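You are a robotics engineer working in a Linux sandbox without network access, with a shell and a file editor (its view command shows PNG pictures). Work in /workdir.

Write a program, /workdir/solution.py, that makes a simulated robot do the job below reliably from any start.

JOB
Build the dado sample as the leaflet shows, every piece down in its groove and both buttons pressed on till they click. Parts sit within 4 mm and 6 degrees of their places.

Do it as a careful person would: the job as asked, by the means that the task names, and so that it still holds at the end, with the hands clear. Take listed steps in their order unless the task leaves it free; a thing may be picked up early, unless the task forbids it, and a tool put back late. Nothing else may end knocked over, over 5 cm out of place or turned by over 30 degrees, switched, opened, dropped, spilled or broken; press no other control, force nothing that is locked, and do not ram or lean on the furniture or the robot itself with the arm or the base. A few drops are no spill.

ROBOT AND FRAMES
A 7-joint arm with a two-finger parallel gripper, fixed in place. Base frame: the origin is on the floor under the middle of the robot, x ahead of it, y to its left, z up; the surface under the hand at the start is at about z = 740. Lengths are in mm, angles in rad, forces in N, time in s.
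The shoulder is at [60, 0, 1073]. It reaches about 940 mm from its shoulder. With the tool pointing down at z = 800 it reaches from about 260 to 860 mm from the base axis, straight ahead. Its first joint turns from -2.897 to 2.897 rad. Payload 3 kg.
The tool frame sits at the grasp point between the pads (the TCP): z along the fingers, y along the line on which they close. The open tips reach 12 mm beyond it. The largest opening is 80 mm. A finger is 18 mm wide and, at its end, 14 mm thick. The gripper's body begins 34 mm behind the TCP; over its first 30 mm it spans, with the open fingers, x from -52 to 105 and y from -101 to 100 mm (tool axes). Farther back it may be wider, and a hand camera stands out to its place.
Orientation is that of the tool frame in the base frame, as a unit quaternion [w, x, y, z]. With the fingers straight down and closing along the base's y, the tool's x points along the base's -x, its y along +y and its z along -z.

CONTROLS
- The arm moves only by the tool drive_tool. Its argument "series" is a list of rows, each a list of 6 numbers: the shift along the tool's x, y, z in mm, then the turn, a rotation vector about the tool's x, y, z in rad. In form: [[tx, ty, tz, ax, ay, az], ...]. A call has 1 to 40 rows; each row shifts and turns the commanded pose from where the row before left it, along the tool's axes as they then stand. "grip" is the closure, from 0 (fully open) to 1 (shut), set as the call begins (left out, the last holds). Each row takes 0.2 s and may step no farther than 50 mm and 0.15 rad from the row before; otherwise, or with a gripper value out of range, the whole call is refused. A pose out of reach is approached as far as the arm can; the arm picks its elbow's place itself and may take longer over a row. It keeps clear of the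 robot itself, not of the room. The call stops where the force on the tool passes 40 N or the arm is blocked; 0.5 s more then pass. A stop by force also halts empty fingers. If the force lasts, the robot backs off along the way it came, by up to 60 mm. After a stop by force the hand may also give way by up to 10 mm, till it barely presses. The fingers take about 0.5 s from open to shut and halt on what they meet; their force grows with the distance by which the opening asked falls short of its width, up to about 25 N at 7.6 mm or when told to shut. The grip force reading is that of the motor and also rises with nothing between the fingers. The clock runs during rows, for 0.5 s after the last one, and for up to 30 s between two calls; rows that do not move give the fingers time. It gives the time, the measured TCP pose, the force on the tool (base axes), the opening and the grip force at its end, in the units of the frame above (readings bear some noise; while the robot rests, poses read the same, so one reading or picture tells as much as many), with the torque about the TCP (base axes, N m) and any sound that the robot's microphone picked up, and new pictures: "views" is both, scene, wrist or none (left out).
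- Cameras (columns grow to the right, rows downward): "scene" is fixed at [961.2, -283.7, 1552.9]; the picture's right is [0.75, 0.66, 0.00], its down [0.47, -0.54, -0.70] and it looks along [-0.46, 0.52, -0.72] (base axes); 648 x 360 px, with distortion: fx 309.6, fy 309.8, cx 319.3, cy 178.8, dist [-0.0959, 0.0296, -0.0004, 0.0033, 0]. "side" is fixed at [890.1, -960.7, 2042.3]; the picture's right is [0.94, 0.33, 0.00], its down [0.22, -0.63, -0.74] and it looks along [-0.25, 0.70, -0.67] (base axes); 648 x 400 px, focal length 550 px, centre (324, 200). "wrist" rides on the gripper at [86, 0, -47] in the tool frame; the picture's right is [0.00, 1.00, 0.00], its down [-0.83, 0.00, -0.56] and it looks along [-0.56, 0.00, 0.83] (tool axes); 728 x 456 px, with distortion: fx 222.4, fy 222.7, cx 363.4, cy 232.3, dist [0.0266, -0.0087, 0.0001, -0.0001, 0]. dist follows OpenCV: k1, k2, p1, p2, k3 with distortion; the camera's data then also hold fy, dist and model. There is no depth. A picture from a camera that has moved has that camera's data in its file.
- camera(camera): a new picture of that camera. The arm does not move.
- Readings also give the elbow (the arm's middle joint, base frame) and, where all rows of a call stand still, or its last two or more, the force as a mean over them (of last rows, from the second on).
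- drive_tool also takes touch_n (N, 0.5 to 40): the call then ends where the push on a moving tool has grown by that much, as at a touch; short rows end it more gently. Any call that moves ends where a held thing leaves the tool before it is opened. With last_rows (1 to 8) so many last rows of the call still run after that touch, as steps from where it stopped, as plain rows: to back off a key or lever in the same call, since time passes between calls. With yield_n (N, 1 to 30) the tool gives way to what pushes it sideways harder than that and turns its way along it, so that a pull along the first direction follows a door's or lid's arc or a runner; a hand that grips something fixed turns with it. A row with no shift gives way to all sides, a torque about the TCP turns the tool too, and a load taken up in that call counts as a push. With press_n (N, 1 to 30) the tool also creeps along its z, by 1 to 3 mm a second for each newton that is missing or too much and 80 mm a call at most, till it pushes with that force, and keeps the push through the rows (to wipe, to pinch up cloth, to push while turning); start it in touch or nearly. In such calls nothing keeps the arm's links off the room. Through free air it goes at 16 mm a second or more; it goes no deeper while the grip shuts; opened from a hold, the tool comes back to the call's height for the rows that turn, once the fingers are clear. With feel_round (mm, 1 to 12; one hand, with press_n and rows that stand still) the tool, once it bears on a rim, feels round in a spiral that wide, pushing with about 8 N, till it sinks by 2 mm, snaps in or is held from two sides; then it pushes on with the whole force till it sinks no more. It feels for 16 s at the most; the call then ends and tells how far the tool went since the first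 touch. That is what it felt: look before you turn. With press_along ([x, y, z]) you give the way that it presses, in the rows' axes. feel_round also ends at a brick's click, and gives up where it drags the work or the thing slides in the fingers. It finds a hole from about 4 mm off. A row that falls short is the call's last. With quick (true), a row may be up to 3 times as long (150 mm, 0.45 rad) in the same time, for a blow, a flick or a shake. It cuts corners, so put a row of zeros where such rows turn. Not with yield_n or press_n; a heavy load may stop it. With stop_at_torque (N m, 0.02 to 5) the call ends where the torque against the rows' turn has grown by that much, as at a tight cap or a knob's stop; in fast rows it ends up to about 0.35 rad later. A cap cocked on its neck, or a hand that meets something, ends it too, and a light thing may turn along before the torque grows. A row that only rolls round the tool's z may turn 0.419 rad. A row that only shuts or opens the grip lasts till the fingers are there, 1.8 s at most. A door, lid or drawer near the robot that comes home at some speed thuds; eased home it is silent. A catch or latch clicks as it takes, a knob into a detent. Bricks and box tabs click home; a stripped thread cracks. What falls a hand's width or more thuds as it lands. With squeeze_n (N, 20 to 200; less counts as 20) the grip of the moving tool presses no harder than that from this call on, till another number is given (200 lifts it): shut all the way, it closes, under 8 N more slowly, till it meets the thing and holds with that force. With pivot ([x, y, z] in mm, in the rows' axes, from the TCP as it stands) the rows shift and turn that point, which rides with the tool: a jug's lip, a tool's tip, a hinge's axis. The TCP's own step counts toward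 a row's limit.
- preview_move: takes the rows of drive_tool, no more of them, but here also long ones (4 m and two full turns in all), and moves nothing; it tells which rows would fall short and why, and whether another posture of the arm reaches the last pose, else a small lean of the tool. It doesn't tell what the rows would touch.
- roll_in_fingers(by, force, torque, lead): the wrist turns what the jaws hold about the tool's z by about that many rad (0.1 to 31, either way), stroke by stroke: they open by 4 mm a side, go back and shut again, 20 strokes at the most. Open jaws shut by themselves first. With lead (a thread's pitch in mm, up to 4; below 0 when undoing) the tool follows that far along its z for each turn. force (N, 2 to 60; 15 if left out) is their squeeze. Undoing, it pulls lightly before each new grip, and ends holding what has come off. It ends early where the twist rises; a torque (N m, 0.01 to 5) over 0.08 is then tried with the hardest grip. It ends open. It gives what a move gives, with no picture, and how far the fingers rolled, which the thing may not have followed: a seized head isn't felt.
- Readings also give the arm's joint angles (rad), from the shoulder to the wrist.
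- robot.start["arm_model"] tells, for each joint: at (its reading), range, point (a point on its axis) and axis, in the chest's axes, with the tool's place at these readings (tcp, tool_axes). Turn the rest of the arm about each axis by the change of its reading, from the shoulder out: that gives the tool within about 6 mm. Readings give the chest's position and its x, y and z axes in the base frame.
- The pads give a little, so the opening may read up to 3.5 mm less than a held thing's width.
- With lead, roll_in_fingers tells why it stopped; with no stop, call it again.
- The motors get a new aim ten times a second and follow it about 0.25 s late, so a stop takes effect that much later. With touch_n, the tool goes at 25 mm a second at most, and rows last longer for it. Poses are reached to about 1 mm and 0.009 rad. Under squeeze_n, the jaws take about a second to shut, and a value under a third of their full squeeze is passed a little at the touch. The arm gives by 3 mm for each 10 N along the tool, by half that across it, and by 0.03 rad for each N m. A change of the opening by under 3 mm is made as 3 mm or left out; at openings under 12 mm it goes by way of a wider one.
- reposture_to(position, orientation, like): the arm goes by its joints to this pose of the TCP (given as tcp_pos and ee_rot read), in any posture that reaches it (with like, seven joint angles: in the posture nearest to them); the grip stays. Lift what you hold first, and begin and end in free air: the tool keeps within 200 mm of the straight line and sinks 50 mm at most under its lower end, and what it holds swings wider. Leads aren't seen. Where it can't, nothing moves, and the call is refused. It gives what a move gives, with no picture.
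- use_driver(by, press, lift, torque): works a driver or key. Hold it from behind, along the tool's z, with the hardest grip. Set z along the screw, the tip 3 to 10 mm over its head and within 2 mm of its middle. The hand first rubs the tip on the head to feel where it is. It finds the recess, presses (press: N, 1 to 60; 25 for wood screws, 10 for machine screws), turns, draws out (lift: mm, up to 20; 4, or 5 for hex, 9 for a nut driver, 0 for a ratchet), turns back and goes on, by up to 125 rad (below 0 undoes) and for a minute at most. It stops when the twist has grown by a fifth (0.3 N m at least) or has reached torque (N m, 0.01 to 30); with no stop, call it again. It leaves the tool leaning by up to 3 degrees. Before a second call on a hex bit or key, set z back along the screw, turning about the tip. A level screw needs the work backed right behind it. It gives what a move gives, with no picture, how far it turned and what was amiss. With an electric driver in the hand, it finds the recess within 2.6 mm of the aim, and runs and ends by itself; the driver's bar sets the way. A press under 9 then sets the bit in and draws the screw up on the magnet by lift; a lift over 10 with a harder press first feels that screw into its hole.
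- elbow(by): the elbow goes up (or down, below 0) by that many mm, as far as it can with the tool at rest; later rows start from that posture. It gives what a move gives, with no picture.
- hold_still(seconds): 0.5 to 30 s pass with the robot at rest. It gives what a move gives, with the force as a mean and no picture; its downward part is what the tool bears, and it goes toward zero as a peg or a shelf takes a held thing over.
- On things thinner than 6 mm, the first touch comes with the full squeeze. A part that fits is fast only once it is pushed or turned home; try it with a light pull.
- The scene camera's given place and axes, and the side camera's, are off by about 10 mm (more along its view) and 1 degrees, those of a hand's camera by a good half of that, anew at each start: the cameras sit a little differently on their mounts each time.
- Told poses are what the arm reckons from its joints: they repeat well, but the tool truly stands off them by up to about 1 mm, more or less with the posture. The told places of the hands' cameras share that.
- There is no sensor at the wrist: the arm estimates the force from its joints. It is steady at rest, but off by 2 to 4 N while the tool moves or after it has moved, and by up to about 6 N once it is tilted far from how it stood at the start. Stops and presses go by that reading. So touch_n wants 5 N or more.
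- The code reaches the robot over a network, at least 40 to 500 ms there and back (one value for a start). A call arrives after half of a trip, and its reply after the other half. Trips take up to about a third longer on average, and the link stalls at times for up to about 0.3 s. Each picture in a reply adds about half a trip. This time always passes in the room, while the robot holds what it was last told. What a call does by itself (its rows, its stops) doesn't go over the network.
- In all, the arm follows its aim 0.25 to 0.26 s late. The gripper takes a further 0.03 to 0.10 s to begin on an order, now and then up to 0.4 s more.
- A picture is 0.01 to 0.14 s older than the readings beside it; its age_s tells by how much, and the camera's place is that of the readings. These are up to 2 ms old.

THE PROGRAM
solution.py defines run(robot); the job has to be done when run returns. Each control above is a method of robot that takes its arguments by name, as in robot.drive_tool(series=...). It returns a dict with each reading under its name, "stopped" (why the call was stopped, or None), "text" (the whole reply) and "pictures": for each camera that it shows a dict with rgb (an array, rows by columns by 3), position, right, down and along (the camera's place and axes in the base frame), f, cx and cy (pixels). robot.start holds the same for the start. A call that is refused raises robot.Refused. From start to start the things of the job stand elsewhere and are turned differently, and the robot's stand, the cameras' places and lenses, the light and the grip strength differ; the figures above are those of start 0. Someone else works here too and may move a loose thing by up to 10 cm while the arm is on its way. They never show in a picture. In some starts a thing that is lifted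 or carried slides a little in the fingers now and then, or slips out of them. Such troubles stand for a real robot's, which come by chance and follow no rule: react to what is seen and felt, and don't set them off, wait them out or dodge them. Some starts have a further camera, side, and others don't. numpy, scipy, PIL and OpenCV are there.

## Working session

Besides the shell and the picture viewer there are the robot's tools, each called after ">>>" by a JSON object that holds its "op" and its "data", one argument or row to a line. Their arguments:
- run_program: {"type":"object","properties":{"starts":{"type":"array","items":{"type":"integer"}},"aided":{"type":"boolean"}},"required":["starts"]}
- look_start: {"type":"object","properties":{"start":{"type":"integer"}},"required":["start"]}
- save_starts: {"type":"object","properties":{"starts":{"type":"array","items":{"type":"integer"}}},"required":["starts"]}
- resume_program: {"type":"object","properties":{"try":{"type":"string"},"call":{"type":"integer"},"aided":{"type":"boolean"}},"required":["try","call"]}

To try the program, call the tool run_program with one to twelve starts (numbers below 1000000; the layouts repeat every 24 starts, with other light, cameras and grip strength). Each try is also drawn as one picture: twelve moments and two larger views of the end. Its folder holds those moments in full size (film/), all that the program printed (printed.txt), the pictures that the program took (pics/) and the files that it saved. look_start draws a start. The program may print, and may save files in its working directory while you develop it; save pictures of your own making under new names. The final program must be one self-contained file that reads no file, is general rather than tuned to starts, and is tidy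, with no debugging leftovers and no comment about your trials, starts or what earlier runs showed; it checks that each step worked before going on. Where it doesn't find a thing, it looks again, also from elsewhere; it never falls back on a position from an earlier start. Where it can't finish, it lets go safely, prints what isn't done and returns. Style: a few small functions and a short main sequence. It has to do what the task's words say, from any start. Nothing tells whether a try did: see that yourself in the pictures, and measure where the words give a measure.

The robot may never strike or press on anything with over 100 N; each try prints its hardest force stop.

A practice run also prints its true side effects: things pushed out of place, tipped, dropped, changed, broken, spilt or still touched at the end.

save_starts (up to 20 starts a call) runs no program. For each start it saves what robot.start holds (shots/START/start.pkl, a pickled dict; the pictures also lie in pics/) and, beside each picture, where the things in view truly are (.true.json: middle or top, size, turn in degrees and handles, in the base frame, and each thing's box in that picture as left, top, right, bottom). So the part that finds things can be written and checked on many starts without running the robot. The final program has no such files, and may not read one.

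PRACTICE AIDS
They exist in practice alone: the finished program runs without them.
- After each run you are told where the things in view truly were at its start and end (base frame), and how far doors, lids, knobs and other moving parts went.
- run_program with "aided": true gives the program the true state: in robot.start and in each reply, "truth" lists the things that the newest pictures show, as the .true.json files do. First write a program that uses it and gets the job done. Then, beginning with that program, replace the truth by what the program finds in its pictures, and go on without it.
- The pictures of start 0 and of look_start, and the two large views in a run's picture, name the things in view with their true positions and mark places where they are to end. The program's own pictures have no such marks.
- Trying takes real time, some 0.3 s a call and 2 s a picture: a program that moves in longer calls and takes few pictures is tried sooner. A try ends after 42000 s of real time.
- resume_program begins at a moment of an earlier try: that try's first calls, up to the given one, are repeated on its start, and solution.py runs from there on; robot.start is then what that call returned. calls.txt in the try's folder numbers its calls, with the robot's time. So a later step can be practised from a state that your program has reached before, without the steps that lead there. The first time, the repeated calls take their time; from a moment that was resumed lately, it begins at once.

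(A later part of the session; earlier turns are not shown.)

```bash
cd /workdir && cat src/h_bench.py src/k_main.py tmain.py devlog.py
```

```text
# ---------------------------------------------------------------- what is on the table

LIKELY, SURE = 1.5, 2.2


def lattice(span, pitch):
    """A level grid of points over (x0, x1, y0, y1)."""
    x, y = np.meshgrid(np.arange(span[0], span[1], pitch), np.arange(span[2], span[3], pitch))
    return np.stack([x, y, 0.0 * x], -1)


class Part:
    """A part and its pose, the pictures that show it there, how often it was found there, and tool poses that missed it."""

    def __init__(self, kind, pose=None):
        self.kind, self.pose, self.seated, self.pictures, self.checked, self.misses = kind, pose, False, [], 0, []

    @property
    def body(self):
        return self.kind.shape, self.pose

    @property
    def middle(self):
        return apply(self.pose, self.kind.shape.middle)

    @property
    def boxes(self):
        return self.kind.shape.bulk.at(self.pose).grown(6 * (self.kind is LEAFLET))


class Bench:
    """The kit, the leaflet and the parts, as far as they have been found."""

    def __init__(self, kit, pictures):
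        self.kit, self.base, self.parts = kit, kit, []
        board = apply(kit, lattice(BOARD_SPAN, 20).reshape(-1, 3))
        colours = np.concatenate([sample(p.smooth, px[seen]) for p in pictures for px, seen in [p.project(board)]])
        self.board_colour = np.median(colours[colours.sum(1) > np.median(colours.sum(1))], 0)

    def loose(self, *but):
        return [p for p in self.parts if p.pose is not None and p.kind is not LEAFLET and not p.seated and p not in but]

    def solids(self, *but):
        """Colours and boxes of all that is known."""
        fixed = [("blue", Boxes.of([TABLE_SPAN])), ("board", BOARD.solid), ("wood", FITTINGS.bulk.take(FITTINGS.bulk.c[:, 2] > 0))]
        return [(colour, boxes.at(self.kit)) for colour, boxes in fixed] + [("wood", BASE.solid.at(self.base))] + [
            (p.kind.colour, p.boxes) for p in self.parts if p not in but and p.pose is not None]

    def boxes(self, *but):
        return Boxes.join(boxes for _, boxes in self.solids(*but))

    def register(self, picture, near_base, held):
        """The correction to a picture's place that the kit's edges in it call for.

        The base lies loose: near it, its own edges count most, and it is followed in pictures with nothing held before it.
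        """
        seated = [part for part in self.parts if part.seated]
        hiders = Boxes.join([self.boxes(), held.boxes.grown(3) if held else NOTHING])
        view = picture, [(FITTINGS, self.kit)], [(BASE, self.base), *(part.body for part in seated)], hiders
        slack = (1 if held else 2) if near_base else 1e-3
        near = register(*view, 1e-3, (4, 3, 2, 1.5))
        wide = max((register(*view, slack, (*first, 4, 3, 2, 1.5, 1.5)) for first in ((8, 6), (12, 12, 8, 8, 6, 6, 4))), key=lambda fit: fit[0])
        merit, common, own = wide if wide[0] > max(0.15, near[0] - 0.02) else near
        self.merit, self.own = merit, inv(self.base) @ own @ self.base  # DEV
        if held:
            return inv(common @ own)
        self.base = own @ self.base
        for part in seated:
            part.pose = own @ part.pose
        return inv(common)

    def spots(self, kind):
        """Points over which such a thing may be: the leaflet stands behind the board, and no part under it."""
        spots = lattice((*TABLE_SPAN[:2], 130, 400) if kind is LEAFLET else (*TABLE_SPAN[:3], 280), 6)
        spots = apply(self.kit, spots.reshape(-1, 3))
        for part in self.parts:
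            if part.kind is LEAFLET and kind is not LEAFLET and part.pose is not None:
                x, y, _ = apply(inv(part.pose @ frame(rot=LEAFLET.faces[0].T)), spots).T
                spots = spots[(np.abs(x) > 270) | (y < 0)]
        return spots


def ground(boxes, points):
    """The height of what lies under each point."""
    start, way = boxes.local(points * (1, 1, 0) + 2000 * Z), 1e-9 - boxes.R[:, 2]
    enter, leave = (-start / way - boxes.h / np.abs(way)).max(2), (-start / way + boxes.h / np.abs(way)).min(2)
    return np.where(enter < leave, 2000 - enter, TABLE_Z).max(1)


def ramp(value, zero, one):
    return np.clip((value - zero) / (one - zero), 0, 1)


def colour_classes(picture, board_colour):
    """How much each pixel looks like each colour, judged against the board's so that the light drops out."""
    r, g, b = np.moveaxis(np.log((picture.smooth + 8) / (board_colour + 8)).astype(np.float32), 2, 0)
    cool, light = b - r, (r + g + b) / 3
    green = g - r - cool / 3
    blue = ramp(cool - np.maximum(light, 0), 0.38, 0.48) * ramp(green, 0.2, 0.14)
    pale = ramp(np.abs(green), 0.09, 0.05) * (1 - blue) * ramp(light, -1.4, -1.0)
    return {"blue": blue, "paper": pale, "cream": pale, "white": pale * ramp(cool, 0.1, 0.25) * ramp(light, -0.6, -0.3),
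            "green": np.maximum(ramp(green, 0.04, 0.1) * ramp(light, 0.1, -0.2) * (1 - blue),
                                ramp(green, -0.03, 0.04) * ramp(light, -0.8, -1.1)),
            "red": ramp(green, -0.05, -0.1) * ramp(light, -0.2, -0.5)}


def edge_field(picture, mask):
    """Edge strength with the doubled angle of the edge's normal within a mask, spread over a few pixels."""
    dx, dy = (cv2.Sobel(picture.smooth, cv2.CV_32F, *order) / 8 for order in ((1, 0), (0, 1)))
    field = np.dstack([(dx * dx - dy * dy).sum(2), (2 * dx * dy).sum(2)])
    faint = (0.05 * picture.smooth.mean(2) + 3) ** 2
    return cv2.GaussianBlur(field * (mask / (np.linalg.norm(field, axis=2) + faint))[..., None], (0, 0), 1.5)


def straight_edges(picture, mask):
    """The eye and the rays through both ends of each straight edge that lies mostly within the mask."""
    lines = cv2.createLineSegmentDetector().detect(cv2.cvtColor(picture.rgb, cv2.COLOR_RGB2GRAY))[0]
    ends = np.zeros((1, 2, 2)) if lines is None else lines.reshape(-1, 2, 2).astype(float)
    along = np.einsum("kj,nji->nki", np.linspace((0.9, 0.1), (0.1, 0.9), 7), ends)
    rows = np.concatenate([np.tile(picture.pose[:3, 3], (len(ends), 1, 1)), picture.rays(ends)], 1)
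    return rows[sample(mask.astype(np.float32), along).mean(1) > 0.6]


class Clues:
    """What some pictures say for and against a part standing somewhere, beside all that is known."""

    def __init__(self, bench, part, pictures, *ignored):
        self.shape, self.pictures, self.views, self.lines = part.kind.shape, pictures, [], []
        solids, colour = bench.solids(part, *ignored), part.kind.colour
        for picture in pictures:
            depth, number = picture.render(Boxes.join([boxes for _, boxes in solids] + [picture.blockers]))
            names = np.array([name for name, boxes in solids for _ in boxes.c] + ["?"] * (len(picture.blockers.c) + 1))
            classes, printed = colour_classes(picture, bench.board_colour), (names == "paper")[number // 3]
            alike = np.isin(names, ("?", colour, "wood") + ("board",) * (colour == "cream"))[number // 3]
            merit = np.where(alike, 0.2 + 0.5 * classes["white"] * (colour == "cream"), 1)
            plain = (ndimage.maximum_filter(number, 4) == ndimage.minimum_filter(number, 4)) & ~printed
            merit = (classes[colour] * (1 + merit) - 1).astype(np.float32)
            self.views.append((picture, depth * ~printed, merit, edge_field(picture, plain)))
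            self.lines.append(straight_edges(picture, plain & (number >= 0) & ndimage.maximum_filter(classes[colour] > 0.5, 5)))
        self.rng = np.random.default_rng(len(pictures))
        inside = self.rng.uniform(self.shape.low, self.shape.high, (2000, 3))
        self.inside = inside[self.shape.bulk.depth(inside) < -0.5][:32]
        odds = self.shape.crease * (np.abs(self.shape.ways) @ self.shape.size) ** -0.4
        self.rim = self.rng.choice(len(odds), 90, p=odds / odds.sum())
        self.cage = Shape([np.outer(self.shape.size / 2 + 3, (-1, 1))], pitch=self.shape.size.sum() / 12)

    @staticmethod
    def _in_sight(picture, depth, points):
        px, seen = picture.project(points)
        column, row = np.moveaxis(px.astype(int) * seen[..., None], -1, 0)
        to_eye = picture.pose[:3, 3].astype(points.dtype) - points
        return px, seen & (np.einsum("...i,...i", to_eye, to_eye) < (depth[row, column] + 3) ** 2), to_eye

    def colour(self, points):
        """From -1 (the wrong colour in all pictures, or in none of them) to 1 for each point."""
        total, count = 0, 0
        for picture, depth, merit, _ in self.views:
            px, seen, _ = self._in_sight(picture, depth, points)
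            total, count = total + seen * sample(merit, px), count + seen
        return np.where(count > 0, total / (0.8 * count + 0.2 * len(self.views)), -1)

    def edges(self, R, middles, rim):
        """How well these edge points lie on edges that nothing known accounts for."""
        shape, total, count = self.shape, 0, 0
        offsets, ways, *faces = ((v[rim] @ R.transpose(0, 2, 1)).astype(np.float32) for v in (
            shape.points - shape.middle, shape.ways, shape.face_a, shape.face_b))
        points = offsets + middles[:, None].astype(np.float32)
        for picture, depth, _, field in self.views:
            px, seen, to_eye = self._in_sight(picture, depth, points)
            seen &= np.maximum(*(np.einsum("...i,...i", face, to_eye) for face in faces)) > 0
            (u, v), (c, s) = (np.moveaxis(a, 2, 0) for a in (picture.project(points + ways)[0] - px, sample(field, px)))
            total += (seen * (c * (v * v - u * u) - 2 * s * u * v) / (u * u + v * v + 1e-6)).mean(1)
            count += seen.mean(1)
        return total / (0.8 * count + 0.12 * len(self.views))

    def spill(self, R, middles):
        """How much of the part's colour is left over just outside its outline."""
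        cage, spills = self.cage, []
        offsets, *faces = (v @ R.transpose(0, 2, 1) for v in (cage.points, cage.face_a, cage.face_b))
        for picture, depth, merit, _ in self.views:
            px, seen, to_eye = self._in_sight(picture, depth + 20, (offsets + middles[:, None]).astype(np.float32))
            seen &= np.multiply(*(np.einsum("...i,...i", face, to_eye) for face in faces)) < 0
            spills.append((seen * ramp(sample(merit, px), 0.25, 1)).sum(1) / (seen.sum(1) + 1))
        return np.mean(spills, 0)

    def score(self, R, middles, share=1.0):
        """How well the part would fit with these turns and middles, judged by a share of its points."""
        inside = (self.inside[:int(32 * share)] - self.shape.middle) @ R.transpose(0, 2, 1) + middles[:, None]
        score = self.colour(inside.astype(np.float32)).mean(1) + 3 * self.edges(R, middles, self.rim[:int(90 * share)])
        return score - 2 * self.spill(R, middles) if share == 1 else score


def yawed(angles, R):
    return Rotation.from_rotvec(np.outer(angles, Z)).as_matrix() @ R


def guesses_by_colour(bench, part, clues, spots, count):
    """Random resting poses (turns and middles) over those spots where the part's colour is seen."""
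    faces, under = np.array(part.kind.faces), ground(bench.boxes(part), spots)
    middles = np.concatenate([np.c_[spots[:, :2], under + height] for height in np.abs(faces[:, 2]) @ part.kind.shape.size / 2])
    odds = np.exp(5 * clues.colour(middles))
    drawn = clues.rng.choice(len(middles), count, p=odds / odds.sum())
    return yawed(clues.rng.uniform(0, 2 * np.pi, count), faces[drawn // len(spots)]), middles[drawn]


def some_lines(clues, count):
    """Random straight edges, long ones more often: the eye, the rays through the ends, and a ray somewhere between them."""
    lines = np.concatenate(clues.lines)
    odds = np.linalg.norm(lines[:, 1] - lines[:, 2], axis=1) ** 1.5
    drawn = clues.rng.choice(len(lines), count, p=odds / odds.sum()) if len(lines) else []
    eye, first, last = lines[drawn].transpose(1, 0, 2)
    return eye, first, last, first + (last - first) * clues.rng.uniform(0, 1, (len(eye), 1))


def guesses_by_lines(bench, part, clues, count):
    """Random poses flat on the board or the table that put one of the part's edges on a straight edge in a picture."""
    shape, rng, (eye, first, last, ray) = part.kind.shape, clues.rng, some_lines(clues, count)
    R, k = rng.choice(part.kind.faces, len(eye)), rng.choice(np.flatnonzero(shape.crease), len(eye))
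    way, normal = np.einsum("nij,nj->ni", R, shape.ways[k]), np.cross(first, last)
    yaw = np.arctan2(normal[:, 0], -normal[:, 1]) - np.arctan2(way[:, 1], way[:, 0]) + np.pi * rng.integers(2, size=len(eye))
    R = yawed(np.where(np.abs(way[:, 2]) < 0.9, yaw, rng.uniform(0, 2 * np.pi, len(eye))), R)
    offset = np.einsum("nij,nj->ni", R, shape.points[k] - shape.middle)
    z = bench.kit[2, 3] - BOARD_THICK * rng.integers(2, size=len(eye)) + np.abs(R[:, 2]) @ shape.size / 2
    return R, eye + ray * ((z + offset[:, 2] - eye[:, 2]) / ray[:, 2])[:, None] - offset


def guesses_in_space(part, clues, count):
    """Random poses, tilted any way, that put one of the part's edges on a straight edge that two pictures show."""
    shape, (eye, *ends, ray), (other_eye, first, last, _) = part.kind.shape, some_lines(clues, count), some_lines(clues, count)
    normal = unit(np.cross(first, last))
    point = eye + ray * ((normal * (other_eye - eye)).sum(1) / ((normal * ray).sum(1) + 1e-9))[:, None]
    way = np.cross(unit(np.cross(*ends)), normal)
    met = (np.cross(first, point - other_eye) * np.cross(point - other_eye, last)).sum(1) > 0
    met &= (np.abs(point[:, 2] - TABLE_Z - 80) < 85) & (np.linalg.norm(way, axis=1) > 0.1) & (part.kind is not LEAFLET)
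    k = clues.rng.choice(np.flatnonzero(shape.crease), met.sum())
    own, seen = (np.stack([a, b, np.cross(a, b)], 2) for a in (shape.ways[k], unit(way[met]))
                 for b in [unit(np.cross(a, clues.rng.normal(size=a.shape)))])
    R = seen @ own.transpose(0, 2, 1)
    return R, point[met] - np.einsum("nij,nj->ni", R, shape.points[k] - shape.middle)


def candidates(bench, part, clues, spots):
    """The likeliest poses of a part that rests over one of the spots, bred from random ones."""
    shape, rng = part.kind.shape, clues.rng
    R, middles = map(np.concatenate, zip(guesses_by_colour(bench, part, clues, spots, 12000),
                                         guesses_by_lines(bench, part, clues, 24000), guesses_in_space(part, clues, 400000)))
    over = cKDTree(spots[:, :2]).query(middles[:, :2], distance_upper_bound=10)[0] < 10
    R, middles = R[over][:50000], middles[over][:50000]
    unlikely = (part.kind is LEAFLET) * (R[:, :, 0] @ bench.kit[:3, 0] < 0.85)
    best = np.argsort(9 * unlikely - clues.score(R, middles, 0.2))[:4000]
    R, middles = R[best], middles[best]
    score, size = clues.score(R, middles), shape.size / 2

    def traits():
        return np.c_[middles, 70 * (R[:, :, 2] if part.kind.round else R.reshape(-1, 9))]
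    for keep, step in ((300, 4), (200, 3), (150, 3), (100, 2), (80, 2), (60, 1.5), (40, 1), (30, 0.7)):
        parents = np.repeat(fittest(traits(), score, keep, 4), 8)
        turn = rng.normal(0, step / np.sqrt((size ** 2).sum() - size ** 2), (len(parents), 3))
        shift = R[parents] @ rng.normal(0, step * (0.5 + size / 50), (len(parents), 3))[..., None]
        young = R[parents] @ Rotation.from_rotvec(turn).as_matrix(), middles[parents] + shift[..., 0] * (1, 1, 0.6)
        R, middles = np.concatenate([R, young[0]]), np.concatenate([middles, young[1]])
        score = np.r_[score, clues.score(*young)]
    chosen = dict.fromkeys(fittest(traits(), score, 4, 1) + fittest(middles, score, 3, 1))
    return [frame(middles[k], R[k]) @ frame(-shape.middle) for k in chosen]


def fittest(middles, score, count, crowd=8):
    """The best, but no more than a crowd of them close together."""
    chosen = []
    for k in np.argsort(-score):
        if (np.abs(middles[chosen] - middles[k]).max(1) < 25).sum() < crowd:
            chosen.append(k)
        if len(chosen) == count:
            break
    return chosen


def levelled(kind, pose, boxes):
    """The nearest pose in which such a part rests flat on the boxes, or down in a rack."""
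    shape, up = kind.shape, max((face[2] for face in kind.faces + kind.ends), key=lambda up: up @ pose[2, :3])
    lean, middle = np.cross(pose[:3, :3] @ up, Z), apply(pose, shape.middle)
    lean *= np.arcsin(min(1, np.linalg.norm(lean))) / (np.linalg.norm(lean) + 1e-9)
    flat = frame(middle, lean) @ frame(rot=pose[:3, :3]) @ frame(-shape.middle)
    floor = ground(boxes, middle[None])[0]
    return shifted(flat, Z * min((floor, min(floor, TABLE_Z + BOARD_THICK)) - apply(flat, shape.corners)[:, 2].min(), key=abs))


def shown(shape, pose, pictures, hiders):
    """How well the shape's edges show in the pictures: about 0.2 by chance and 0.6 where it is."""
    weights = support([(shape, pose)], pictures, hiders)
    return weights.sum() / (len(weights) + 30)


def fitted(bench, part, pose, pictures, reaches):
    """How well the part shows once laid on the pictures' edges, and its pose then: flat, if that does about as well."""
    shape, hiders = part.kind.shape, bench.boxes(part)

    def laid(pose, spread):
        pose = align([(shape, pose)], pictures, hiders, frame(apply(pose, shape.middle)), spread, reaches) @ pose
        return shown(shape, pose, pictures, hiders), pose
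    merit, free = laid(pose, (5, 5, 5, 0.1, 0.1, 0.1))
    uneven = np.ptp(ground(hiders, apply(free, shape.corners))) > 1
    flats = [(levelled(part.kind, T, hiders), T) for T in (pose, free)]
    fits = [laid(flat, (5, 5, 0.2, 2e-4, 2e-4, 0.1)) for flat, T in flats if part.kind.same(flat, T, 7, min(60, 515 / shape.size.min()))]
    trust = 0.5 if len(pictures) == 1 else 0.9 if uneven else 0.75
    return max([(trust * merit, free), *fits], key=lambda fit: fit[0])


def ways_round(bench, part, pose, pictures):
    """The best of the fits of the part turned each way in which it fills about the same room; upright, if in doubt."""
    fits = [fitted(bench, part, pose @ flip, pictures, (5, 3, 2, 1.5)) for flip in part.kind.flips]
    return max(fits, key=lambda fit: fit[0] * (1.1 if fit[1][2, 2] > 0.9 else 1))


def judged(bench, part, pose, clues):
    """How sure it is that the part is near this pose (about 1 for a chance likeness, 3 for the part), and its best pose."""
    shape = part.kind.shape
    slides = np.outer(np.linspace(-0.4, 0.4, 81), shape.size * (shape.size == shape.size.max()))
    pose = fitted(bench, part, pose, clues.pictures, (8, 6, 4, 3, 2))[1]
    scores = clues.score(np.tile(pose[:3, :3], (len(slides), 1, 1)), apply(pose, shape.middle + slides))
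    merit, pose = ways_round(bench, part, pose @ frame(slides[scores.argmax()]), clues.pictures)
    others = bench.boxes(part)
    gap = others.depth(apply(pose, shape.corners)).min() if part.kind.round else shape.bulk.at(pose).gap(others)
    return clues.score(pose[None, :3, :3], apply(pose, shape.middle[None]))[0] + 2 * merit + 0.2 * min(0, 2 + gap), pose


def search(bench, part, pictures, spots, rounds):
    """How sure the part's likeliest pose is, and that pose: where it is thought to be, or else over one of the spots."""
    clues = Clues(bench, part, pictures)
    found = [] if part.pose is None else [judged(bench, part, part.pose, clues)]
    for _ in range(rounds):
        if any(sure > SURE for sure, _ in found) or not len(spots):
            break
        for pose in candidates(bench, part, clues, spots):
            found.append(judged(bench, part, pose, clues))
            spots = spots[np.abs(spots - apply(pose, part.kind.shape.middle))[:, :2].max(1) > 25]
    return max(found, key=lambda one: one[0])


def in_hand(bench, part, picture, slack):
    """How well a held part shows, and its pose: about part.pose, unless it shows clearly better as slid between the pads."""
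    shape, tool, hiders = part.kind.shape, picture.tool, bench.boxes(part)
    clues = Clues(bench, part, [picture], *(p for p in bench.parts if p.kind is LEAFLET))

    def laid(pose, slack):
        spread = (slack, 0.2, slack, 0.002, 0.007 * slack + 0.015 * part.kind.long, 0.002)
        pose = align([(shape, pose)], [picture], hiders, tool, spread, (8, 6, 4, 4, 3, 3, 2, 1.5)) @ pose
        merit = shown(shape, pose, [picture], hiders)
        return merit + 0.1 * clues.score(pose[None, :3, :3], apply(pose, shape.middle[None]))[0], merit, pose
    in_sight, in_all = (len(Edges(picture, [part.body], boxes).points) for boxes in (hiders, NOTHING))
    if in_sight < 0.6 * in_all:
        bench.note = 'hidden'  # DEV
        return 0, part.pose
    size = clues.rng.choice((0.2, 1, 1), (9000, 1))
    pitch = Rotation.from_rotvec(clues.rng.normal(0, 0.13 * size) * tool[:3, 1]).as_matrix()
    shift = (clues.rng.normal(0, 5, (9000, 3)) * (1, 0, 1) * clues.rng.permutation(size)) @ tool[:3, :3].T
    R, middles = pitch @ part.pose[:3, :3], pitch @ (part.middle - tool[:3, 3]) + tool[:3, 3] + shift
    best = np.argsort(-clues.score(R, middles, 0.5))[:400]
    best = best[fittest(middles[best] * 10, clues.score(R[best], middles[best]), 8, 2)]
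    kept = laid(part.pose, slack)
    slid = max((laid(frame(middles[k], R[k]) @ frame(-shape.middle), 2.5) for k in best), key=lambda fit: fit[0])
    bench.note = '%.2f/%.2f %.2f/%.2f %s' % (*kept[:2], *slid[:2], delta(inv(tool) @ part.pose @ inv(part.pose) @ tool, inv(tool) @ slid[2] @ inv(part.pose) @ tool))  # DEV
    return (slid if slid[0] > kept[0] + 0.12 and slid[1] > 0.32 else kept)[1:]


def run(robot):
    builder, to_do = Builder(robot), list(STEPS)
    try:
        builder.take_stock()
        for part in builder.bench.parts:
            builder.fetch(part)
        while to_do:
            builder.fit(*to_do[0])
            to_do.pop(0)
        print("The sample is built and both buttons have clicked.")
    except Trouble as trouble:
        print(f"Giving up, as {trouble}. Not fitted:", ", ".join(kind.name for kind, _, _ in to_do))
    builder.arm.rise(80)
    builder.arm.grip(80)


class Spy:
    def __init__(self, robot):
        self.robot, self.start, self.Refused, self.n = robot, robot.start, robot.Refused, 0

    def __getattr__(self, name):
        def call(**k):
            self.n += 1
            r = getattr(self.robot, name)(**k)
            if name != 'camera':
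                rows = np.array(k.get('series', [[0] * 6]))
                CALLS.append('%d %.1f %s %d %s %s q %s at %s F %s w %.1f %s' % (
                    self.n, r['t'], name[:5], len(rows), np.round(rows.sum(0)[:3], 1), {a: b for a, b in k.items() if a in ('touch_n', 'grip', 'press_n')},
                    ' '.join('%.2f' % a for a in r['joint angles']), r['tcp_pos'], r['ft_force'], r['gripper_width'], (r['stopped'] or '')[:70]))
                if r['stopped'] and 'touch_n' not in k and len(STOPS) < 4:
                    STOPS.append(self.n)
                    self.robot.camera(camera='scene')
                    self.n += 1
                r.pop('stops so far', 0)
                if {a for a in r if 'in row' not in a} - KEYS:
                    CALLS.append('   keys %s' % {a: r[a] for a in set(r) - KEYS if a not in ('pictures', 'text') and KEYS})
                    KEYS.update(set(r) - {'sound', 'sounds', 'heard'})
            return r
        return call


CALLS, STOPS, KEYS = [], [], set()


real_run = run


def run(robot):
    try:
        if 'begin' not in globals():
            return real_run(Spy(robot))
        builder = begin(Spy(robot))
        for step in STEPS[sum(p.seated for p in builder.bench.parts):]:
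            builder.fit(*step)
        print('RESULT done')
    finally:
        SAVE()
        open('calls.log', 'w').write('\n'.join(CALLS))


import pickle, time
np.set_printoptions(suppress=True, precision=1, linewidth=250)
import builtins, io
RECORD, T0, TEXT = [], time.time(), io.StringIO()


def print(*a, **k):
    builtins.print(*a, file=TEXT)
    if 'file' not in k:
        builtins.print(*a)


def delta(A, B):
    e = inv(A) @ B
    return '[%.1f %.1f %.1f|%.0f %.0f %.0f]' % (*e[:3, 3], *rotvec(e) * 1000)


def where(b, kind, T):
    T = inv(b.bench.kit) @ T
    return '@(%.0f,%.0f,%.0f) tilt %.0f yaw %.0f' % (*apply(T, kind.shape.middle), np.degrees(np.arccos(np.clip(T[2, 2], -1, 1))), bearing_of(T[:3, 0]))


def plan_words(b, part, m):
    a, c, o = part.pose @ m.like @ m.hold.tool, m.place @ m.hold.tool, b.bench.boxes(part)
    la, lc = (np.degrees(np.arccos(np.clip(-T[2, 2], -1, 1))) * np.sign(T[2, 0] + 1e-3) for T in (a, c))
    return 'lean %.0f/%.0f gap %.1f/%.1f at %s w%.0f' % (la, lc, room_for(a, m.hold.width, o)[1], room_for(c, m.hold.width, o)[1], m.hold.tool[:3, 3].round(), m.hold.width) + (
        '' if m.last else ' VIA') + ' ' + where(b, part.kind, m.place) + (' BLOCKED by ' + ','.join(p.kind.name[:4] for p in m.blockers) if m.blockers else '')


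def snapshot(b):
    return dict(kit=b.bench.kit, base=b.bench.base, board=b.bench.board_colour, parts=[(p.kind.name, p.pose, p.seated) for p in b.bench.parts], mount=b.arm.mount,
                drift=b.arm.drift, grasp=b.grasp, held=b.bench.parts.index(b.held) if b.held else None, q=b.arm.reply['joint angles'], t=b.arm.reply["t"], n=getattr(b.arm.robot, "n", 0))


def LOG(b, tag, picture, part, *words):
    for p in [] if picture is None else picture if isinstance(picture, list) else [picture]:
        d = {k: v for k, v in p.__dict__.items() if k not in ('smooth', 'blockers', 'rgb')}
        d['blockers'] = (p.blockers.c, p.blockers.R, p.blockers.h)
        d['png'] = cv2.imencode('.png', p.rgb)[1].tobytes()
        RECORD.append(dict(tag=tag, picture=d, part=b.bench.parts.index(part) if part else None, **snapshot(b)))
    print('%4.0f %4.0f' % (time.time() - T0, b.arm.reply['t']), '#%d' % (len(RECORD) - 1) if picture is not None else '  ', tag, part.kind.name[:5] if part else '', *words, file=TEXT)


def SAVE():
    pickle.dump(RECORD, open('rec.pkl', 'wb'))
    open('log.txt', 'w').write(TEXT.getvalue())
```

```bash
cd /workdir && cat src/g_arm.py src/i_plan.py; cat rec.py; cat t55.py
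```

```text
def paced(poses, stride):
    """Some of the closely spaced poses, so that a move starts and ends gently, and a pause."""
    n = int(len(poses) / stride) + 1
    t = np.arange(1, n + 1) / n
    return [poses[int(k)] for k in np.ceil((3 - 2 * t) * t * t * len(poses) - 1e-9) - 1] + [poses[-1]]


def stepped(a, b, pitch):
    """Evenly spaced joint angles from a (left out) to b."""
    return np.linspace(a, b, int(np.ceil(np.abs(b - a).max() / pitch)) + 1)[1:]


class Arm:
    """The robot with what has been learnt of it: where its camera sits and how far its readings are off."""

    def __init__(self, robot):
        self.robot, self.reply, self.joints = robot, robot.start, Kinematics(robot.start)
        self.drift, self.mount, self.clicks = np.eye(4), np.eye(4), 0
        self.camera = inv(self.told) @ camera_pose(robot.start["pictures"]["wrist"])

    @property
    def told(self):
        w, x, y, z = self.reply["ee_rot"]
        return frame(self.reply["tcp_pos"], Rotation.from_quat([x, y, z, w]).as_matrix())

    @property
    def pose(self):
        return self.drift @ self.told

    @property
    def opening(self):
        return self.reply["gripper_width"]

    def drive(self, aims, **options):
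        """Leads the tool through these poses. False if it was stopped or fell short."""
        poses = [self.pose]
        for aim in aims:
            poses += between(poses[-1], aim, 48, 8.3)
        steps = [inv(a) @ b for a, b in zip(poses, poses[1:])]
        for k in range(0, len(steps), 40):
            rows = [[*step[:3, 3].tolist(), *rotvec(step).tolist()] for step in steps[k:k + 40]]
            self.reply = self.robot.drive_tool(series=rows, **options)
            self.clicks += any(sound in str(self.reply.get("heard")) for sound in ("snap", "click"))
            if self.reply["stopped"] or apart(self.pose, poses[k + len(rows)])[0] > 15:
                return False
        return True

    def follow(self, legs, stride=7, **options):
        return self.drive([pose for leg in legs for pose in paced(leg, stride)], **options)

    def rise(self, by):
        return self.follow([between(self.pose, shifted(self.pose, by * Z))])

    def grip(self, opening):
        self.drive([self.pose], grip=float(np.clip(1 - opening / 80, 0, 1)))

    def settle(self, goal, points=((0, 0, 0),), within=0.25):
        """Brings points that ride with the tool to their places. The joints stick, so each try comes from a little above."""
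        for k in range(12):
            misses = apply(goal, points) - apply(self.pose, points)
            miss = misses.mean(0)
            askew = k < 6 and (apart(self.pose, goal)[1] > 0.35 or np.abs(misses - miss)[:, :2].max() > 1.5 * within)
            if np.abs(miss * (1, 1, 0.4)).max() < within and not askew:
                return
            aim = goal if askew else shifted(self.pose, miss)
            if not self.drive([shifted(aim, 2.5 * Z), aim, aim], touch_n=10):
                return

    def picture(self):
        """A picture from the hand. Its place is taken from the tool's, with which the camera's told place doesn't quite agree."""
        self.reply = {**self.reply, **self.robot.camera(camera="wrist")}
        data = self.reply["pictures"]["wrist"]
        tool = frame(self.reply["tcp_pos"], (camera_pose(data) @ inv(self.camera))[:3, :3])
        picture = Picture(data, tool, self.opening)
        picture.pose = tool @ self.camera @ self.mount
        return picture

    def looking(self, target, lean, bearing, distance):
        """The tool's pose that points the camera at a target, leaning from straight down towards a bearing."""
        view = turned(Z, bearing) @ turned(Y, -lean) @ frame(rot=np.c_[Y, X, -Z])
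        return frame(target) @ view @ frame((0, 0, -distance)) @ inv(self.camera)

    def crossing(self, goal, obstacles, load):
        """Postures from over the tool to over the goal, on the lowest way that keeps arm and load well clear."""
        joints, body = self.joints, Boxes.join([hand_boxes(self.opening), load])

        def clear(q):
            hand = body.at(joints.chain(q)[0])
            return min(hand.gap(ROBOT_FOOT), Boxes.join([hand, joints.links(q)]).gap(obstacles)) > 20
        ends, ways = [np.array(self.reply["joint angles"]), None], []
        for height in np.arange(min(self.pose[2, 3], goal[2, 3]), TABLE_Z + 560, 20):
            higher = [joints.posture(shifted(T, max(0, height - T[2, 3]) * Z)) for T in (self.pose, goal)]
            ends = [new if np.isfinite(joints.strain(new)) else old for old, new in zip(ends, higher)]
            if all(q is not None and clear(q) for q in ends):
                ways += [(height + 1500 * lift, np.array(ends) - lift * np.eye(7)[1], ends) for lift in (0, 0.15, 0.3, 0.5)]
                ways.sort(key=lambda way: way[0])
            while ways and (ways[0][0] <= height or height >= TABLE_Z + 540):
                _, lifted, (first, last) = ways.pop(0)
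                knots = [first, *lifted, last]
                if all(clear(q) for a, b in zip(knots, knots[1:]) for q in stepped(a, b, 0.06)):
                    return [first] + [q for a, b in zip(knots, knots[1:]) for q in stepped(a, b, 0.8)]
        return None

    def travel(self, goal, hazards, load=NOTHING):
        """Goes up, across and straight down to the goal, clear of the widest hazards that leave a way. False if it can't."""
        way = next(filter(None, (self.crossing(goal, obstacles, load) for obstacles in hazards)), None)
        if way is None or not self.rise(self.joints.chain(way[0])[0][2, 3] - self.pose[2, 3]):
            return False
        for q in way[1:]:
            T = self.joints.chain(q)[0]
            x, y, z, w = Rotation.from_matrix(T[:3, :3]).as_quat().tolist()
            try:
                self.reply = self.robot.reposture_to(position=T[:3, 3].tolist(), orientation=[w, x, y, z], like=q.tolist())
            except self.robot.Refused as refusal:
                print("REFUSED", refusal, q, self.reply["joint angles"])  # DEV
                return False
            if self.reply["stopped"]:
                return False
        return self.follow([between(self.pose, goal)])


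# ---------------------------------------------------------------- how to get a part to a place

PAD_AHEAD = 3.0
LEANS = (0, 10, 20, 27, 35, 45, 55, 63, 70, 80)
FINGER_GAPS = (10.0, 6.0, 4.0, 2.5)
WORK_ROOM = Boxes.of([(-290, 290, -200, -55, -20, 40)])
BEHIND = Boxes.of([(-300, 300, 40, 500, -100, 100)])
Hold = namedtuple("Hold", "tool width cost")  # the tool's pose in the part's frame and the width between the pads
Effort = namedtuple("Effort", "cost blockers room", defaults=([], NOTHING))
OUT_OF_REACH = Effort(np.inf)
Move = namedtuple("Move", "like hold place last blockers room")
Shove = namedtuple("Shove", "tool opening shift press")


@functools.cache
def holds_of(kind):
    shape, found = kind.shape, []
    for axis in np.flatnonzero(shape.size < 60)[:1 if kind.round else 3]:
        spots = [(shape.middle[k],) if k == axis else values for k, values in enumerate(kind.spots)]
        for ranked, side, quarter, angle in itertools.product(itertools.product(*map(enumerate, spots)), (1, -1), range(4), LEANS):
            (ranks, spot), y, z = zip(*ranked), side * np.eye(3)[axis], np.eye(3)[axis - 1]
            tool = frame(spot, np.c_[np.cross(y, z), y, z]) @ turned(Y, 90 * quarter + angle) @ frame(-PAD_AHEAD * Z)
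            end_in_sight = abs(spot[0]) < 20 or min(spot[0] * tool[0, [0, 2]]) > -1
            if end_in_sight and PALM.at(tool).gap(shape.bulk) > 2.5:
                found.append(Hold(tool, shape.size[axis], 0.1 * sum(ranks)))
    return found


def room_for(tool, width, obstacles):
    """The widest opening that leaves the fingers as much room outside as inside, and the hand's clearance then."""
    gaps = [hand_boxes(width + 2 * gap).at(tool).gap(obstacles, 12) for gap in FINGER_GAPS]
    best = np.argmax(np.minimum(gaps, FINGER_GAPS) + 0.01 * np.array(gaps))
    return width + 2 * FINGER_GAPS[best], gaps[best]


def rests_for(bench, part, keep_clear=NOTHING):
    """Poses in which the part can be put down for a while, on flat ground away from edges and tall things, each with a cost."""
    shape, pitch, rests = part.kind.shape, 8, []
    plan = lattice((-596, 600, -316, 120), pitch)
    grid = apply(bench.kit, plan)
    spots, level = grid.reshape(-1, 3), bench.kit[2, 3] + 1
    spots[:, 2] = ground(Boxes.join([bench.boxes(part), BEHIND.grown(-30).at(bench.kit), keep_clear]), spots)
    cost = np.maximum(130 - pitch * ndimage.distance_transform_edt(grid[..., 2] < level + 50), 0).ravel() / 60
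    cost += np.maximum(np.abs(np.linalg.norm(spots[:, :2], axis=1) - 540) - 100, 0) / 100
    cost += np.maximum(120 + Boxes.of([(*TABLE_SPAN[:4], -200, 200)]).depth(plan.reshape(-1, 3)), 0) / 60
    cost += np.linalg.norm(plan + 130 * Y, axis=2).ravel() / 600 + np.where(spots[:, 2] < level, 0, np.inf)
    for face, yaw in itertools.product(part.kind.faces + part.kind.ends, range(0, 360, 30)):
        R, lift = turned(Z, yaw)[:3, :3] @ face, np.abs(face[2]) @ shape.size / 2
        footprint = (np.abs(lattice((-200, 201, -200, 201), pitch) @ R) < shape.size / 2 + 12).all(2).astype(np.uint8)
        flat = cv2.morphologyEx(grid[..., 2], cv2.MORPH_GRADIENT, footprint, borderValue=0).ravel() < 1
        free = np.flatnonzero(flat & np.isfinite(cost) & (not part.kind.round or abs(face[2, 2]) > 0.9))
        for k in free[fittest(spots[free] / 4, -cost[free], 4, 1)]:
            rests.append((frame(spots[k] + lift * Z, bench.kit[:3, :3] @ R) @ frame(-shape.middle), cost[k] + 6 * (lift > 100)))
    return rests + cradles(bench, part)


def cradles(bench, part):
    """Rests over the racks' empty slots: for a button on its side, where it can't roll, and for the top rail on a tenon."""
    if part.kind not in (BUTTON, TOP_RAIL):
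        return []
    height, axis, yaws, cost = (26.8, X, (90, 270), 0.5) if part.kind is BUTTON else (154.5, Y, (0, 180), 6)
    spots = apply(bench.kit, [(x, y, height) for x in (-RACK_X, RACK_X) for y in RACK_YS[:2]])
    return [(frame(spot, bench.kit[:3, :3]) @ turned(Z, yaw) @ turned(axis, side) @ frame(-part.kind.shape.middle), cost)
            for spot in spots[ground(bench.boxes(part), spots) < bench.kit[2, 3] + 19] for yaw in yaws for side in (90, 270)]


def next_faces(bench, button):
    """Poses that take a button on towards its foot: from its head onto its side, and from there upright."""
    shape, goals = button.kind.shape, []
    rests = cradles(bench, button) if button.pose[2, 2] < -0.2 else [rest for rest in rests_for(bench, button) if rest[0][2, 2] > 0.9]
    for (rest, cost), tip in itertools.product(rests, (0, 10, -10, 20, -20, 27, -27)):
        tipped = rest @ button.kind.about_middle(turned(X, tip))
        low, level = (apply(T, shape.corners)[:, 2].min() for T in (tipped, rest))
        if tipped[2, 2] > button.pose[2, 2] + 0.25:
            goals.append((shifted(tipped, (level - low) * Z), cost + abs(tip) / 30))
    return goals


def cheapest_way(cost, first, last):
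    """The cost of the cheapest chain (place, hold), (next place, same hold), ... from a first place to a last, and the chain."""
    reach, trail, best, way = np.where(first, 0, np.inf).astype(cost.dtype), [], np.inf, []
    while len(trail) < 4 and reach.min() < best:
        trail.append((reach, (reach[:, None] + cost).min(0)))
        reach = (trail[-1][1] + cost).min(1)
        place = np.where(last, reach, np.inf).argmin()
        if last[place] and reach[place] < best:
            best, way = reach[place], []
            for before, held in trail[::-1]:
                hold = (held + cost[place]).argmin()
                way = [((before + cost[:, hold]).argmin(), hold), (place, hold)] + way
                place = way[0][0]
    return best, way


class Planner:
    """Finds how to bring a part to one of some goals, by way of rests and with loose parts moved aside if need be."""

    def __init__(self, joints, bench, part, movable):
        self.joints, self.bench, self.part, self.holds = joints, bench, part, holds_of(part.kind)
        self.movable = {other: other.boxes.grown(2.5 * (other.kind.shape.size[2] > 55)) for other in movable}
        self.fixed = bench.boxes(part, *movable)
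        self.tools = np.array([hold.tool for hold in self.holds])

    def leanings(self, place):
        """For each hold, how far the hand leans and the part's weight twists it; infinite under the table or out of reach."""
        tools = place @ self.tools
        lowest = (tools[:, 2, :3] @ hand_boxes(30).corners().T).min(1) + tools[:, 2, 3]
        lean, tilt = np.arccos(np.clip(-tools[:, 2, 2], -1, 1)), np.abs(tools[:, 2, 1])
        lever = np.linalg.norm((tools[:, :3, 3] - apply(place, self.part.kind.shape.middle))[:, :2], axis=1)
        return np.where(((lowest > TABLE_Z) | (tilt > 0.1)) & (lean < 1.6) & (tilt < 0.65) & self.joints.within_reach(tools),
                        lean * (1 + lean) + 2 * tilt + lever / 40 + [hold.cost for hold in self.holds], np.inf)

    def hand_at(self, place, hold):
        """The hand's boxes, or None if it would touch what can't be moved."""
        hand = hand_boxes(hold.width + 2 * FINGER_GAPS[-1]).at(place @ hold.tool)
        return hand if hand.gap(self.fixed, 2) > 1.2 and hand.gap(ROBOT_FOOT) > 25 else None

    def effort(self, place, hold):
        """How awkward this hold is there (infinite: can't be done), the loose parts in its way, and the room it takes."""
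        tool, hand = place @ hold.tool, self.hand_at(place, hold)
        if not hand:
            return Effort(np.inf)
        low = self.joints.posture(tool)
        strain = np.inf if low is None else max(map(self.joints.strain, (low, self.joints.posture(shifted(tool, 120 * Z)))))
        if strain > 2 or self.joints.links(low).gap(self.fixed) < 10:
            return OUT_OF_REACH
        room = Boxes.join([hand.grown(0.5), self.joints.links(low).grown(8)])
        blockers = [other for other, boxes in self.movable.items() if room.gap(boxes, 1) < 0]
        staying = Boxes.join([self.fixed, *(boxes for other, boxes in self.movable.items() if other not in blockers)])
        tight = max(0, 3 / (room_for(tool, hold.width, staying)[1] + 0.5) - 0.5)
        return Effort(tight + max(0, strain - 0.25) + 6 * len(blockers), blockers, room)

    def first_move(self, start, goals, rests):
        """The first move of the best way from a pose, if there is one, given (pose, cost) of the goals and of the rests."""
        alike, turns = self.part.kind.alike, self.tools[:, :3, :3]
        places, prices = zip(*[(start @ like, 0) for like in alike], *goals, *rests)
        cost = np.array([self.leanings(place) + price + 1.7 for place, price in zip(places, prices)], np.float32)
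        for k, miss in itertools.product(range(len(alike)), self.part.misses):
            cost[k] += 3 * ((places[k][:3, :3] @ turns * miss[:3, :3]).sum((1, 2)) > 2.9)
        index, known, failures, best = np.arange(len(places)) - len(alike), {}, np.zeros(len(places)), (np.inf, [])
        while len(known) < 8000:
            least, way = cheapest_way(cost, index < 0, (index >= 0) & (index < len(goals)))
            if best[0] <= least + 0.01 + len(known) / 1000:
                break
            for place, hold in sorted(set(way) - set(known)):
                effort = known[place, hold] = self.effort(places[place], self.holds[hold])
                cost[place, hold] += effort.cost - 0.2
                cost[place] += 3 * (effort is OUT_OF_REACH) * (turns == turns[hold]).all((1, 2))
                if effort.cost == np.inf:
                    failures[place] += 1
                    if failures[place] == 40:
                        cost[place, [k for k in np.flatnonzero(cost[place] < np.inf) if not self.hand_at(places[place], self.holds[k])]] = np.inf
                    break
            else:
                best = min(best, (sum(cost[stop] for stop in way), way))
        way, efforts = best[1], [known[stop] for stop in best[1]]
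        return way and Move(alike[way[0][0]], self.holds[way[0][1]], places[way[1][0]], len(way) == 2,
                            sum((e.blockers for e in efforts), []), Boxes.join(e.room for e in efforts))

    def touches(self, shift):
        """Where fingertips slide the part by a shift, behind it or on it, with their opening and the force to press with."""
        part, way, others = self.part, unit(shift), self.bench.boxes(self.part)
        corners, across = part.boxes.corners(), np.cross(unit(shift), Z)
        half, top, opening = np.ptp(corners @ way) / 2, corners[:, 2].max(), 80 * (np.ptp(corners @ across) > 120)
        behind = part.middle * (1, 1, 0) - (half + 18) * way
        swept = lattice((-15, 35 + np.linalg.norm(shift), -15 - opening / 2, 16 + opening / 2), 3).reshape(-1, 3) @ (way, across, Z)
        floor = ground(others, behind + swept).max()
        if top > floor + 5 and np.abs(across @ part.pose[:3, :3]).max() > 0.98:
            yield behind + (floor + 1.7) * Z, opening, 0
        for ahead in (0, half - 9) * bool(half > 0.8 * np.ptp(corners[:, 2])):
            point = part.middle + ahead * way
            height = ground(part.boxes, point[None])[0]
            if height > part.middle[2]:
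                yield point * (1, 1, 0) + height * Z, 0, 7

    def shove_by(self, shift):
        """How the hand can slide the part by a shift, if it can."""
        way, others = unit(shift), self.bench.boxes(self.part)
        for lean, (point, opening, press), yaw in itertools.product((0, 25, -25, 45, -45), self.touches(shift), (0, 180, 90, 270)):
            turn = frame(rot=np.c_[way, np.cross(way, Z), -Z]) @ turned(Z, yaw) @ turned(Y, lean)
            tips = finger_boxes(opening).at(turn).corners()
            tool = shifted(turn, point - tips[tips[:, 2] < tips[:, 2].min() + 0.1].mean(0))
            lead = hand_boxes(opening).at(tool).gap(self.part.boxes)
            path = [shifted(tool, k * (shift + (lead + 2) * way)) for k in np.linspace(0, 1, 8)]
            if (lead > (-3 if press else 2) and not (opening and yaw % 180)
                    and all(hand_boxes(opening).at(T).gap(others) > 1 for T in path)
                    and all(self.joints.strain(self.joints.posture(T)) < 2 for T in (tool, path[-1], shifted(tool, 60 * Z)))):
                return Shove(tool, opening, (path[-1] - tool)[:3, 3], press)
        return None

    def first_shove(self, goals, rests):
        """The shortest slide over the ground after which there is a way, if there is one."""
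        part, others = self.part, self.bench.boxes(self.part)
        heading = bearing_of(part.pose[:3, np.abs(part.pose[2, :3]).argmin()])
        for length, turn in itertools.product((10, 20, 32, 50, 75, 110), (0, 90, 180, 270, 45, 135, 225, 315)):
            shift = length * turned(Z, heading + turn)[:3, 0]
            end = levelled(part.kind, shifted(part.pose, shift), others)
            free = min(part.boxes.at(frame(k * shift + 3 * Z)).gap(others) for k in np.linspace(0, 1, 12)) > min(0, part.boxes.gap(others))
            on_table = Boxes.of([(*TABLE_SPAN[:4], -200, 200)]).at(self.bench.kit).depth(part.middle[None] + shift)[0] < -12
            if free and on_table and part.kind.shape.bulk.at(end).gap(others) > -1:
                shove = self.shove_by(shift)
                if shove and self.first_move(end, goals, rests):
                    return shove
        return None

    def rest_for(self, hold, rests):
        """The best of the rests that can be reached with this hold, if any."""
        self.holds, self.tools = [hold], hold.tool[None]
        rests = sorted(((self.leanings(place)[0] + price, place) for place, price in rests), key=lambda rest: rest[0])
        return next((place for cost, place in rests if cost < np.inf and self.effort(place, hold).cost < np.inf), None)
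from lib import *
KINDS={k.name:k for k in (LEAFLET,CHAIR_RAIL,SKIRTING,TOP_RAIL,SHOE,POST,PLINTH,BUTTON,BEADBOARD)}
def records(run): return pickle.load(open(sorted(glob.glob(f'/workdir/runs/{run}*'),key=len)[0]+'/rec.pkl','rb'))
def unpack(r):
    p=Picture.__new__(Picture);d=dict(r['picture']);p.rgb=cv2.imdecode(np.frombuffer(d.pop('png'),np.uint8),1);p.blockers=Boxes(*d.pop('blockers'));p.__dict__.update(d)
    p.smooth=cv2.GaussianBlur(p.rgb.astype(np.float32),(0,0),.6)
    b=Bench.__new__(Bench);b.kit,b.board_colour,b.base=r['kit'],r['board'],r.get('base',r['kit']);b.parts=[]
    for n,T,s in r['parts']: b.parts.append(Part(KINDS[n],T));b.parts[-1].seated=s
    return p,b,(b.parts[r['part']] if r['part'] is not None else None)
def show(r,box=None,s=1,what='all'):
    p,b,part=unpack(r)
    things={'all':[(FITTINGS,b.kit),(BASE,b.base)]+[q.body for q in b.parts if q.pose is not None],'part':[(FITTINGS,b.kit),(BASE,b.base)]+([part.body] if part and part.pose is not None else []),'none':None}[what]
    return overlay(p,things,box,s,b.boxes(part).grown(-.3))
def revive(run,n):
    """an offline Builder at record n"""
    r=records(run)[n];p,b,part=unpack(r);s=int(sorted(glob.glob(f'/workdir/runs/{run}*'),key=len)[0].split('start')[1].split('_')[0])
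    st=survey(s%24)[0]
    if os.path.exists(f'/workdir/shots/{s}/start.pkl'): st=pickle.load(open(f'/workdir/shots/{s}/start.pkl','rb'))
    B=Builder.__new__(Builder);B.bench=b;B.arm=Arm(type('R',(),dict(start=st)));B.arm.mount,B.arm.drift=r['mount'],r['drift']
    T=inv(r['drift'])@p.tool;x,y,z,w=Rotation.from_matrix(T[:3,:3]).as_quat()
    B.arm.reply=dict(tcp_pos=T[:3,3],ee_rot=[w,x,y,z],gripper_width=80,t=0,stopped=None);B.arm.reply['joint angles']=r['q']
    B.grasp=r['grasp'];B.held=None if r['held'] is None else b.parts[r['held']]
    return B,part,p
if __name__=='__main__':
    R=records(sys.argv[1]);a=sys.argv
    box=eval(a[5]) if len(a)>5 else None
    mont([show(R[int(i)],box,float(a[3]) if len(a)>3 else 1,a[4] if len(a)>4 else 'all') for i in a[2].split(',')],cols=int(a[6]) if len(a)>6 else min(2,len(a[2].split(','))))
# detector on recorded close views, without a prior
from rec import *
CASES=[('030_start12',97,103),('030_start12',100,103),('030_start15',54,(606,400,792)),('030_start16',73,79),('030_start16',76,79),('030_start16',33,38),('030_start11',30,33),('029_start1',56,56),('030_start12',128,128),('030_start16',79,79)]
def group(R,n):
    k=n
    while k>n-2 and R[k-1]['tag']==R[n]['tag'] and R[k-1]['t']==R[n]['t']: k-=1
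    return [unpack(r)[0] for r in R[k:n+1]]
def trial(run,n,tr,R=None,off=(30,-20,0)):
    R=R or records(run);P=group(R,n);_,b,part=unpack(R[n]);T=None
    if isinstance(tr,int): q=unpack(R[tr])[2];c=q.middle;T=q.pose
    else: c=np.array(tr,float)
    part.pose=None;spots=b.spots(part.kind);t0=time.time()
    sure,pose=search(b,part,P,spots[np.linalg.norm((spots-c-off)[:,:2],axis=1)<170],3)
    m=apply(pose,part.kind.shape.middle)
    return '%s %d %s n%d sure %.2f off %.1f same %s up %s gap %.1f  %.0fs'%(run,n,part.kind.name[:5],len(P),sure,np.linalg.norm(m-c),T is not None and part.kind.same(pose,T),pose[2,:3].round(2),part.kind.shape.bulk.at(pose).gap(b.boxes(part)),time.time()-t0)
if __name__=='__main__':
    for c in CASES[int(sys.argv[1])::2]: print(trial(*c),flush=True)
```

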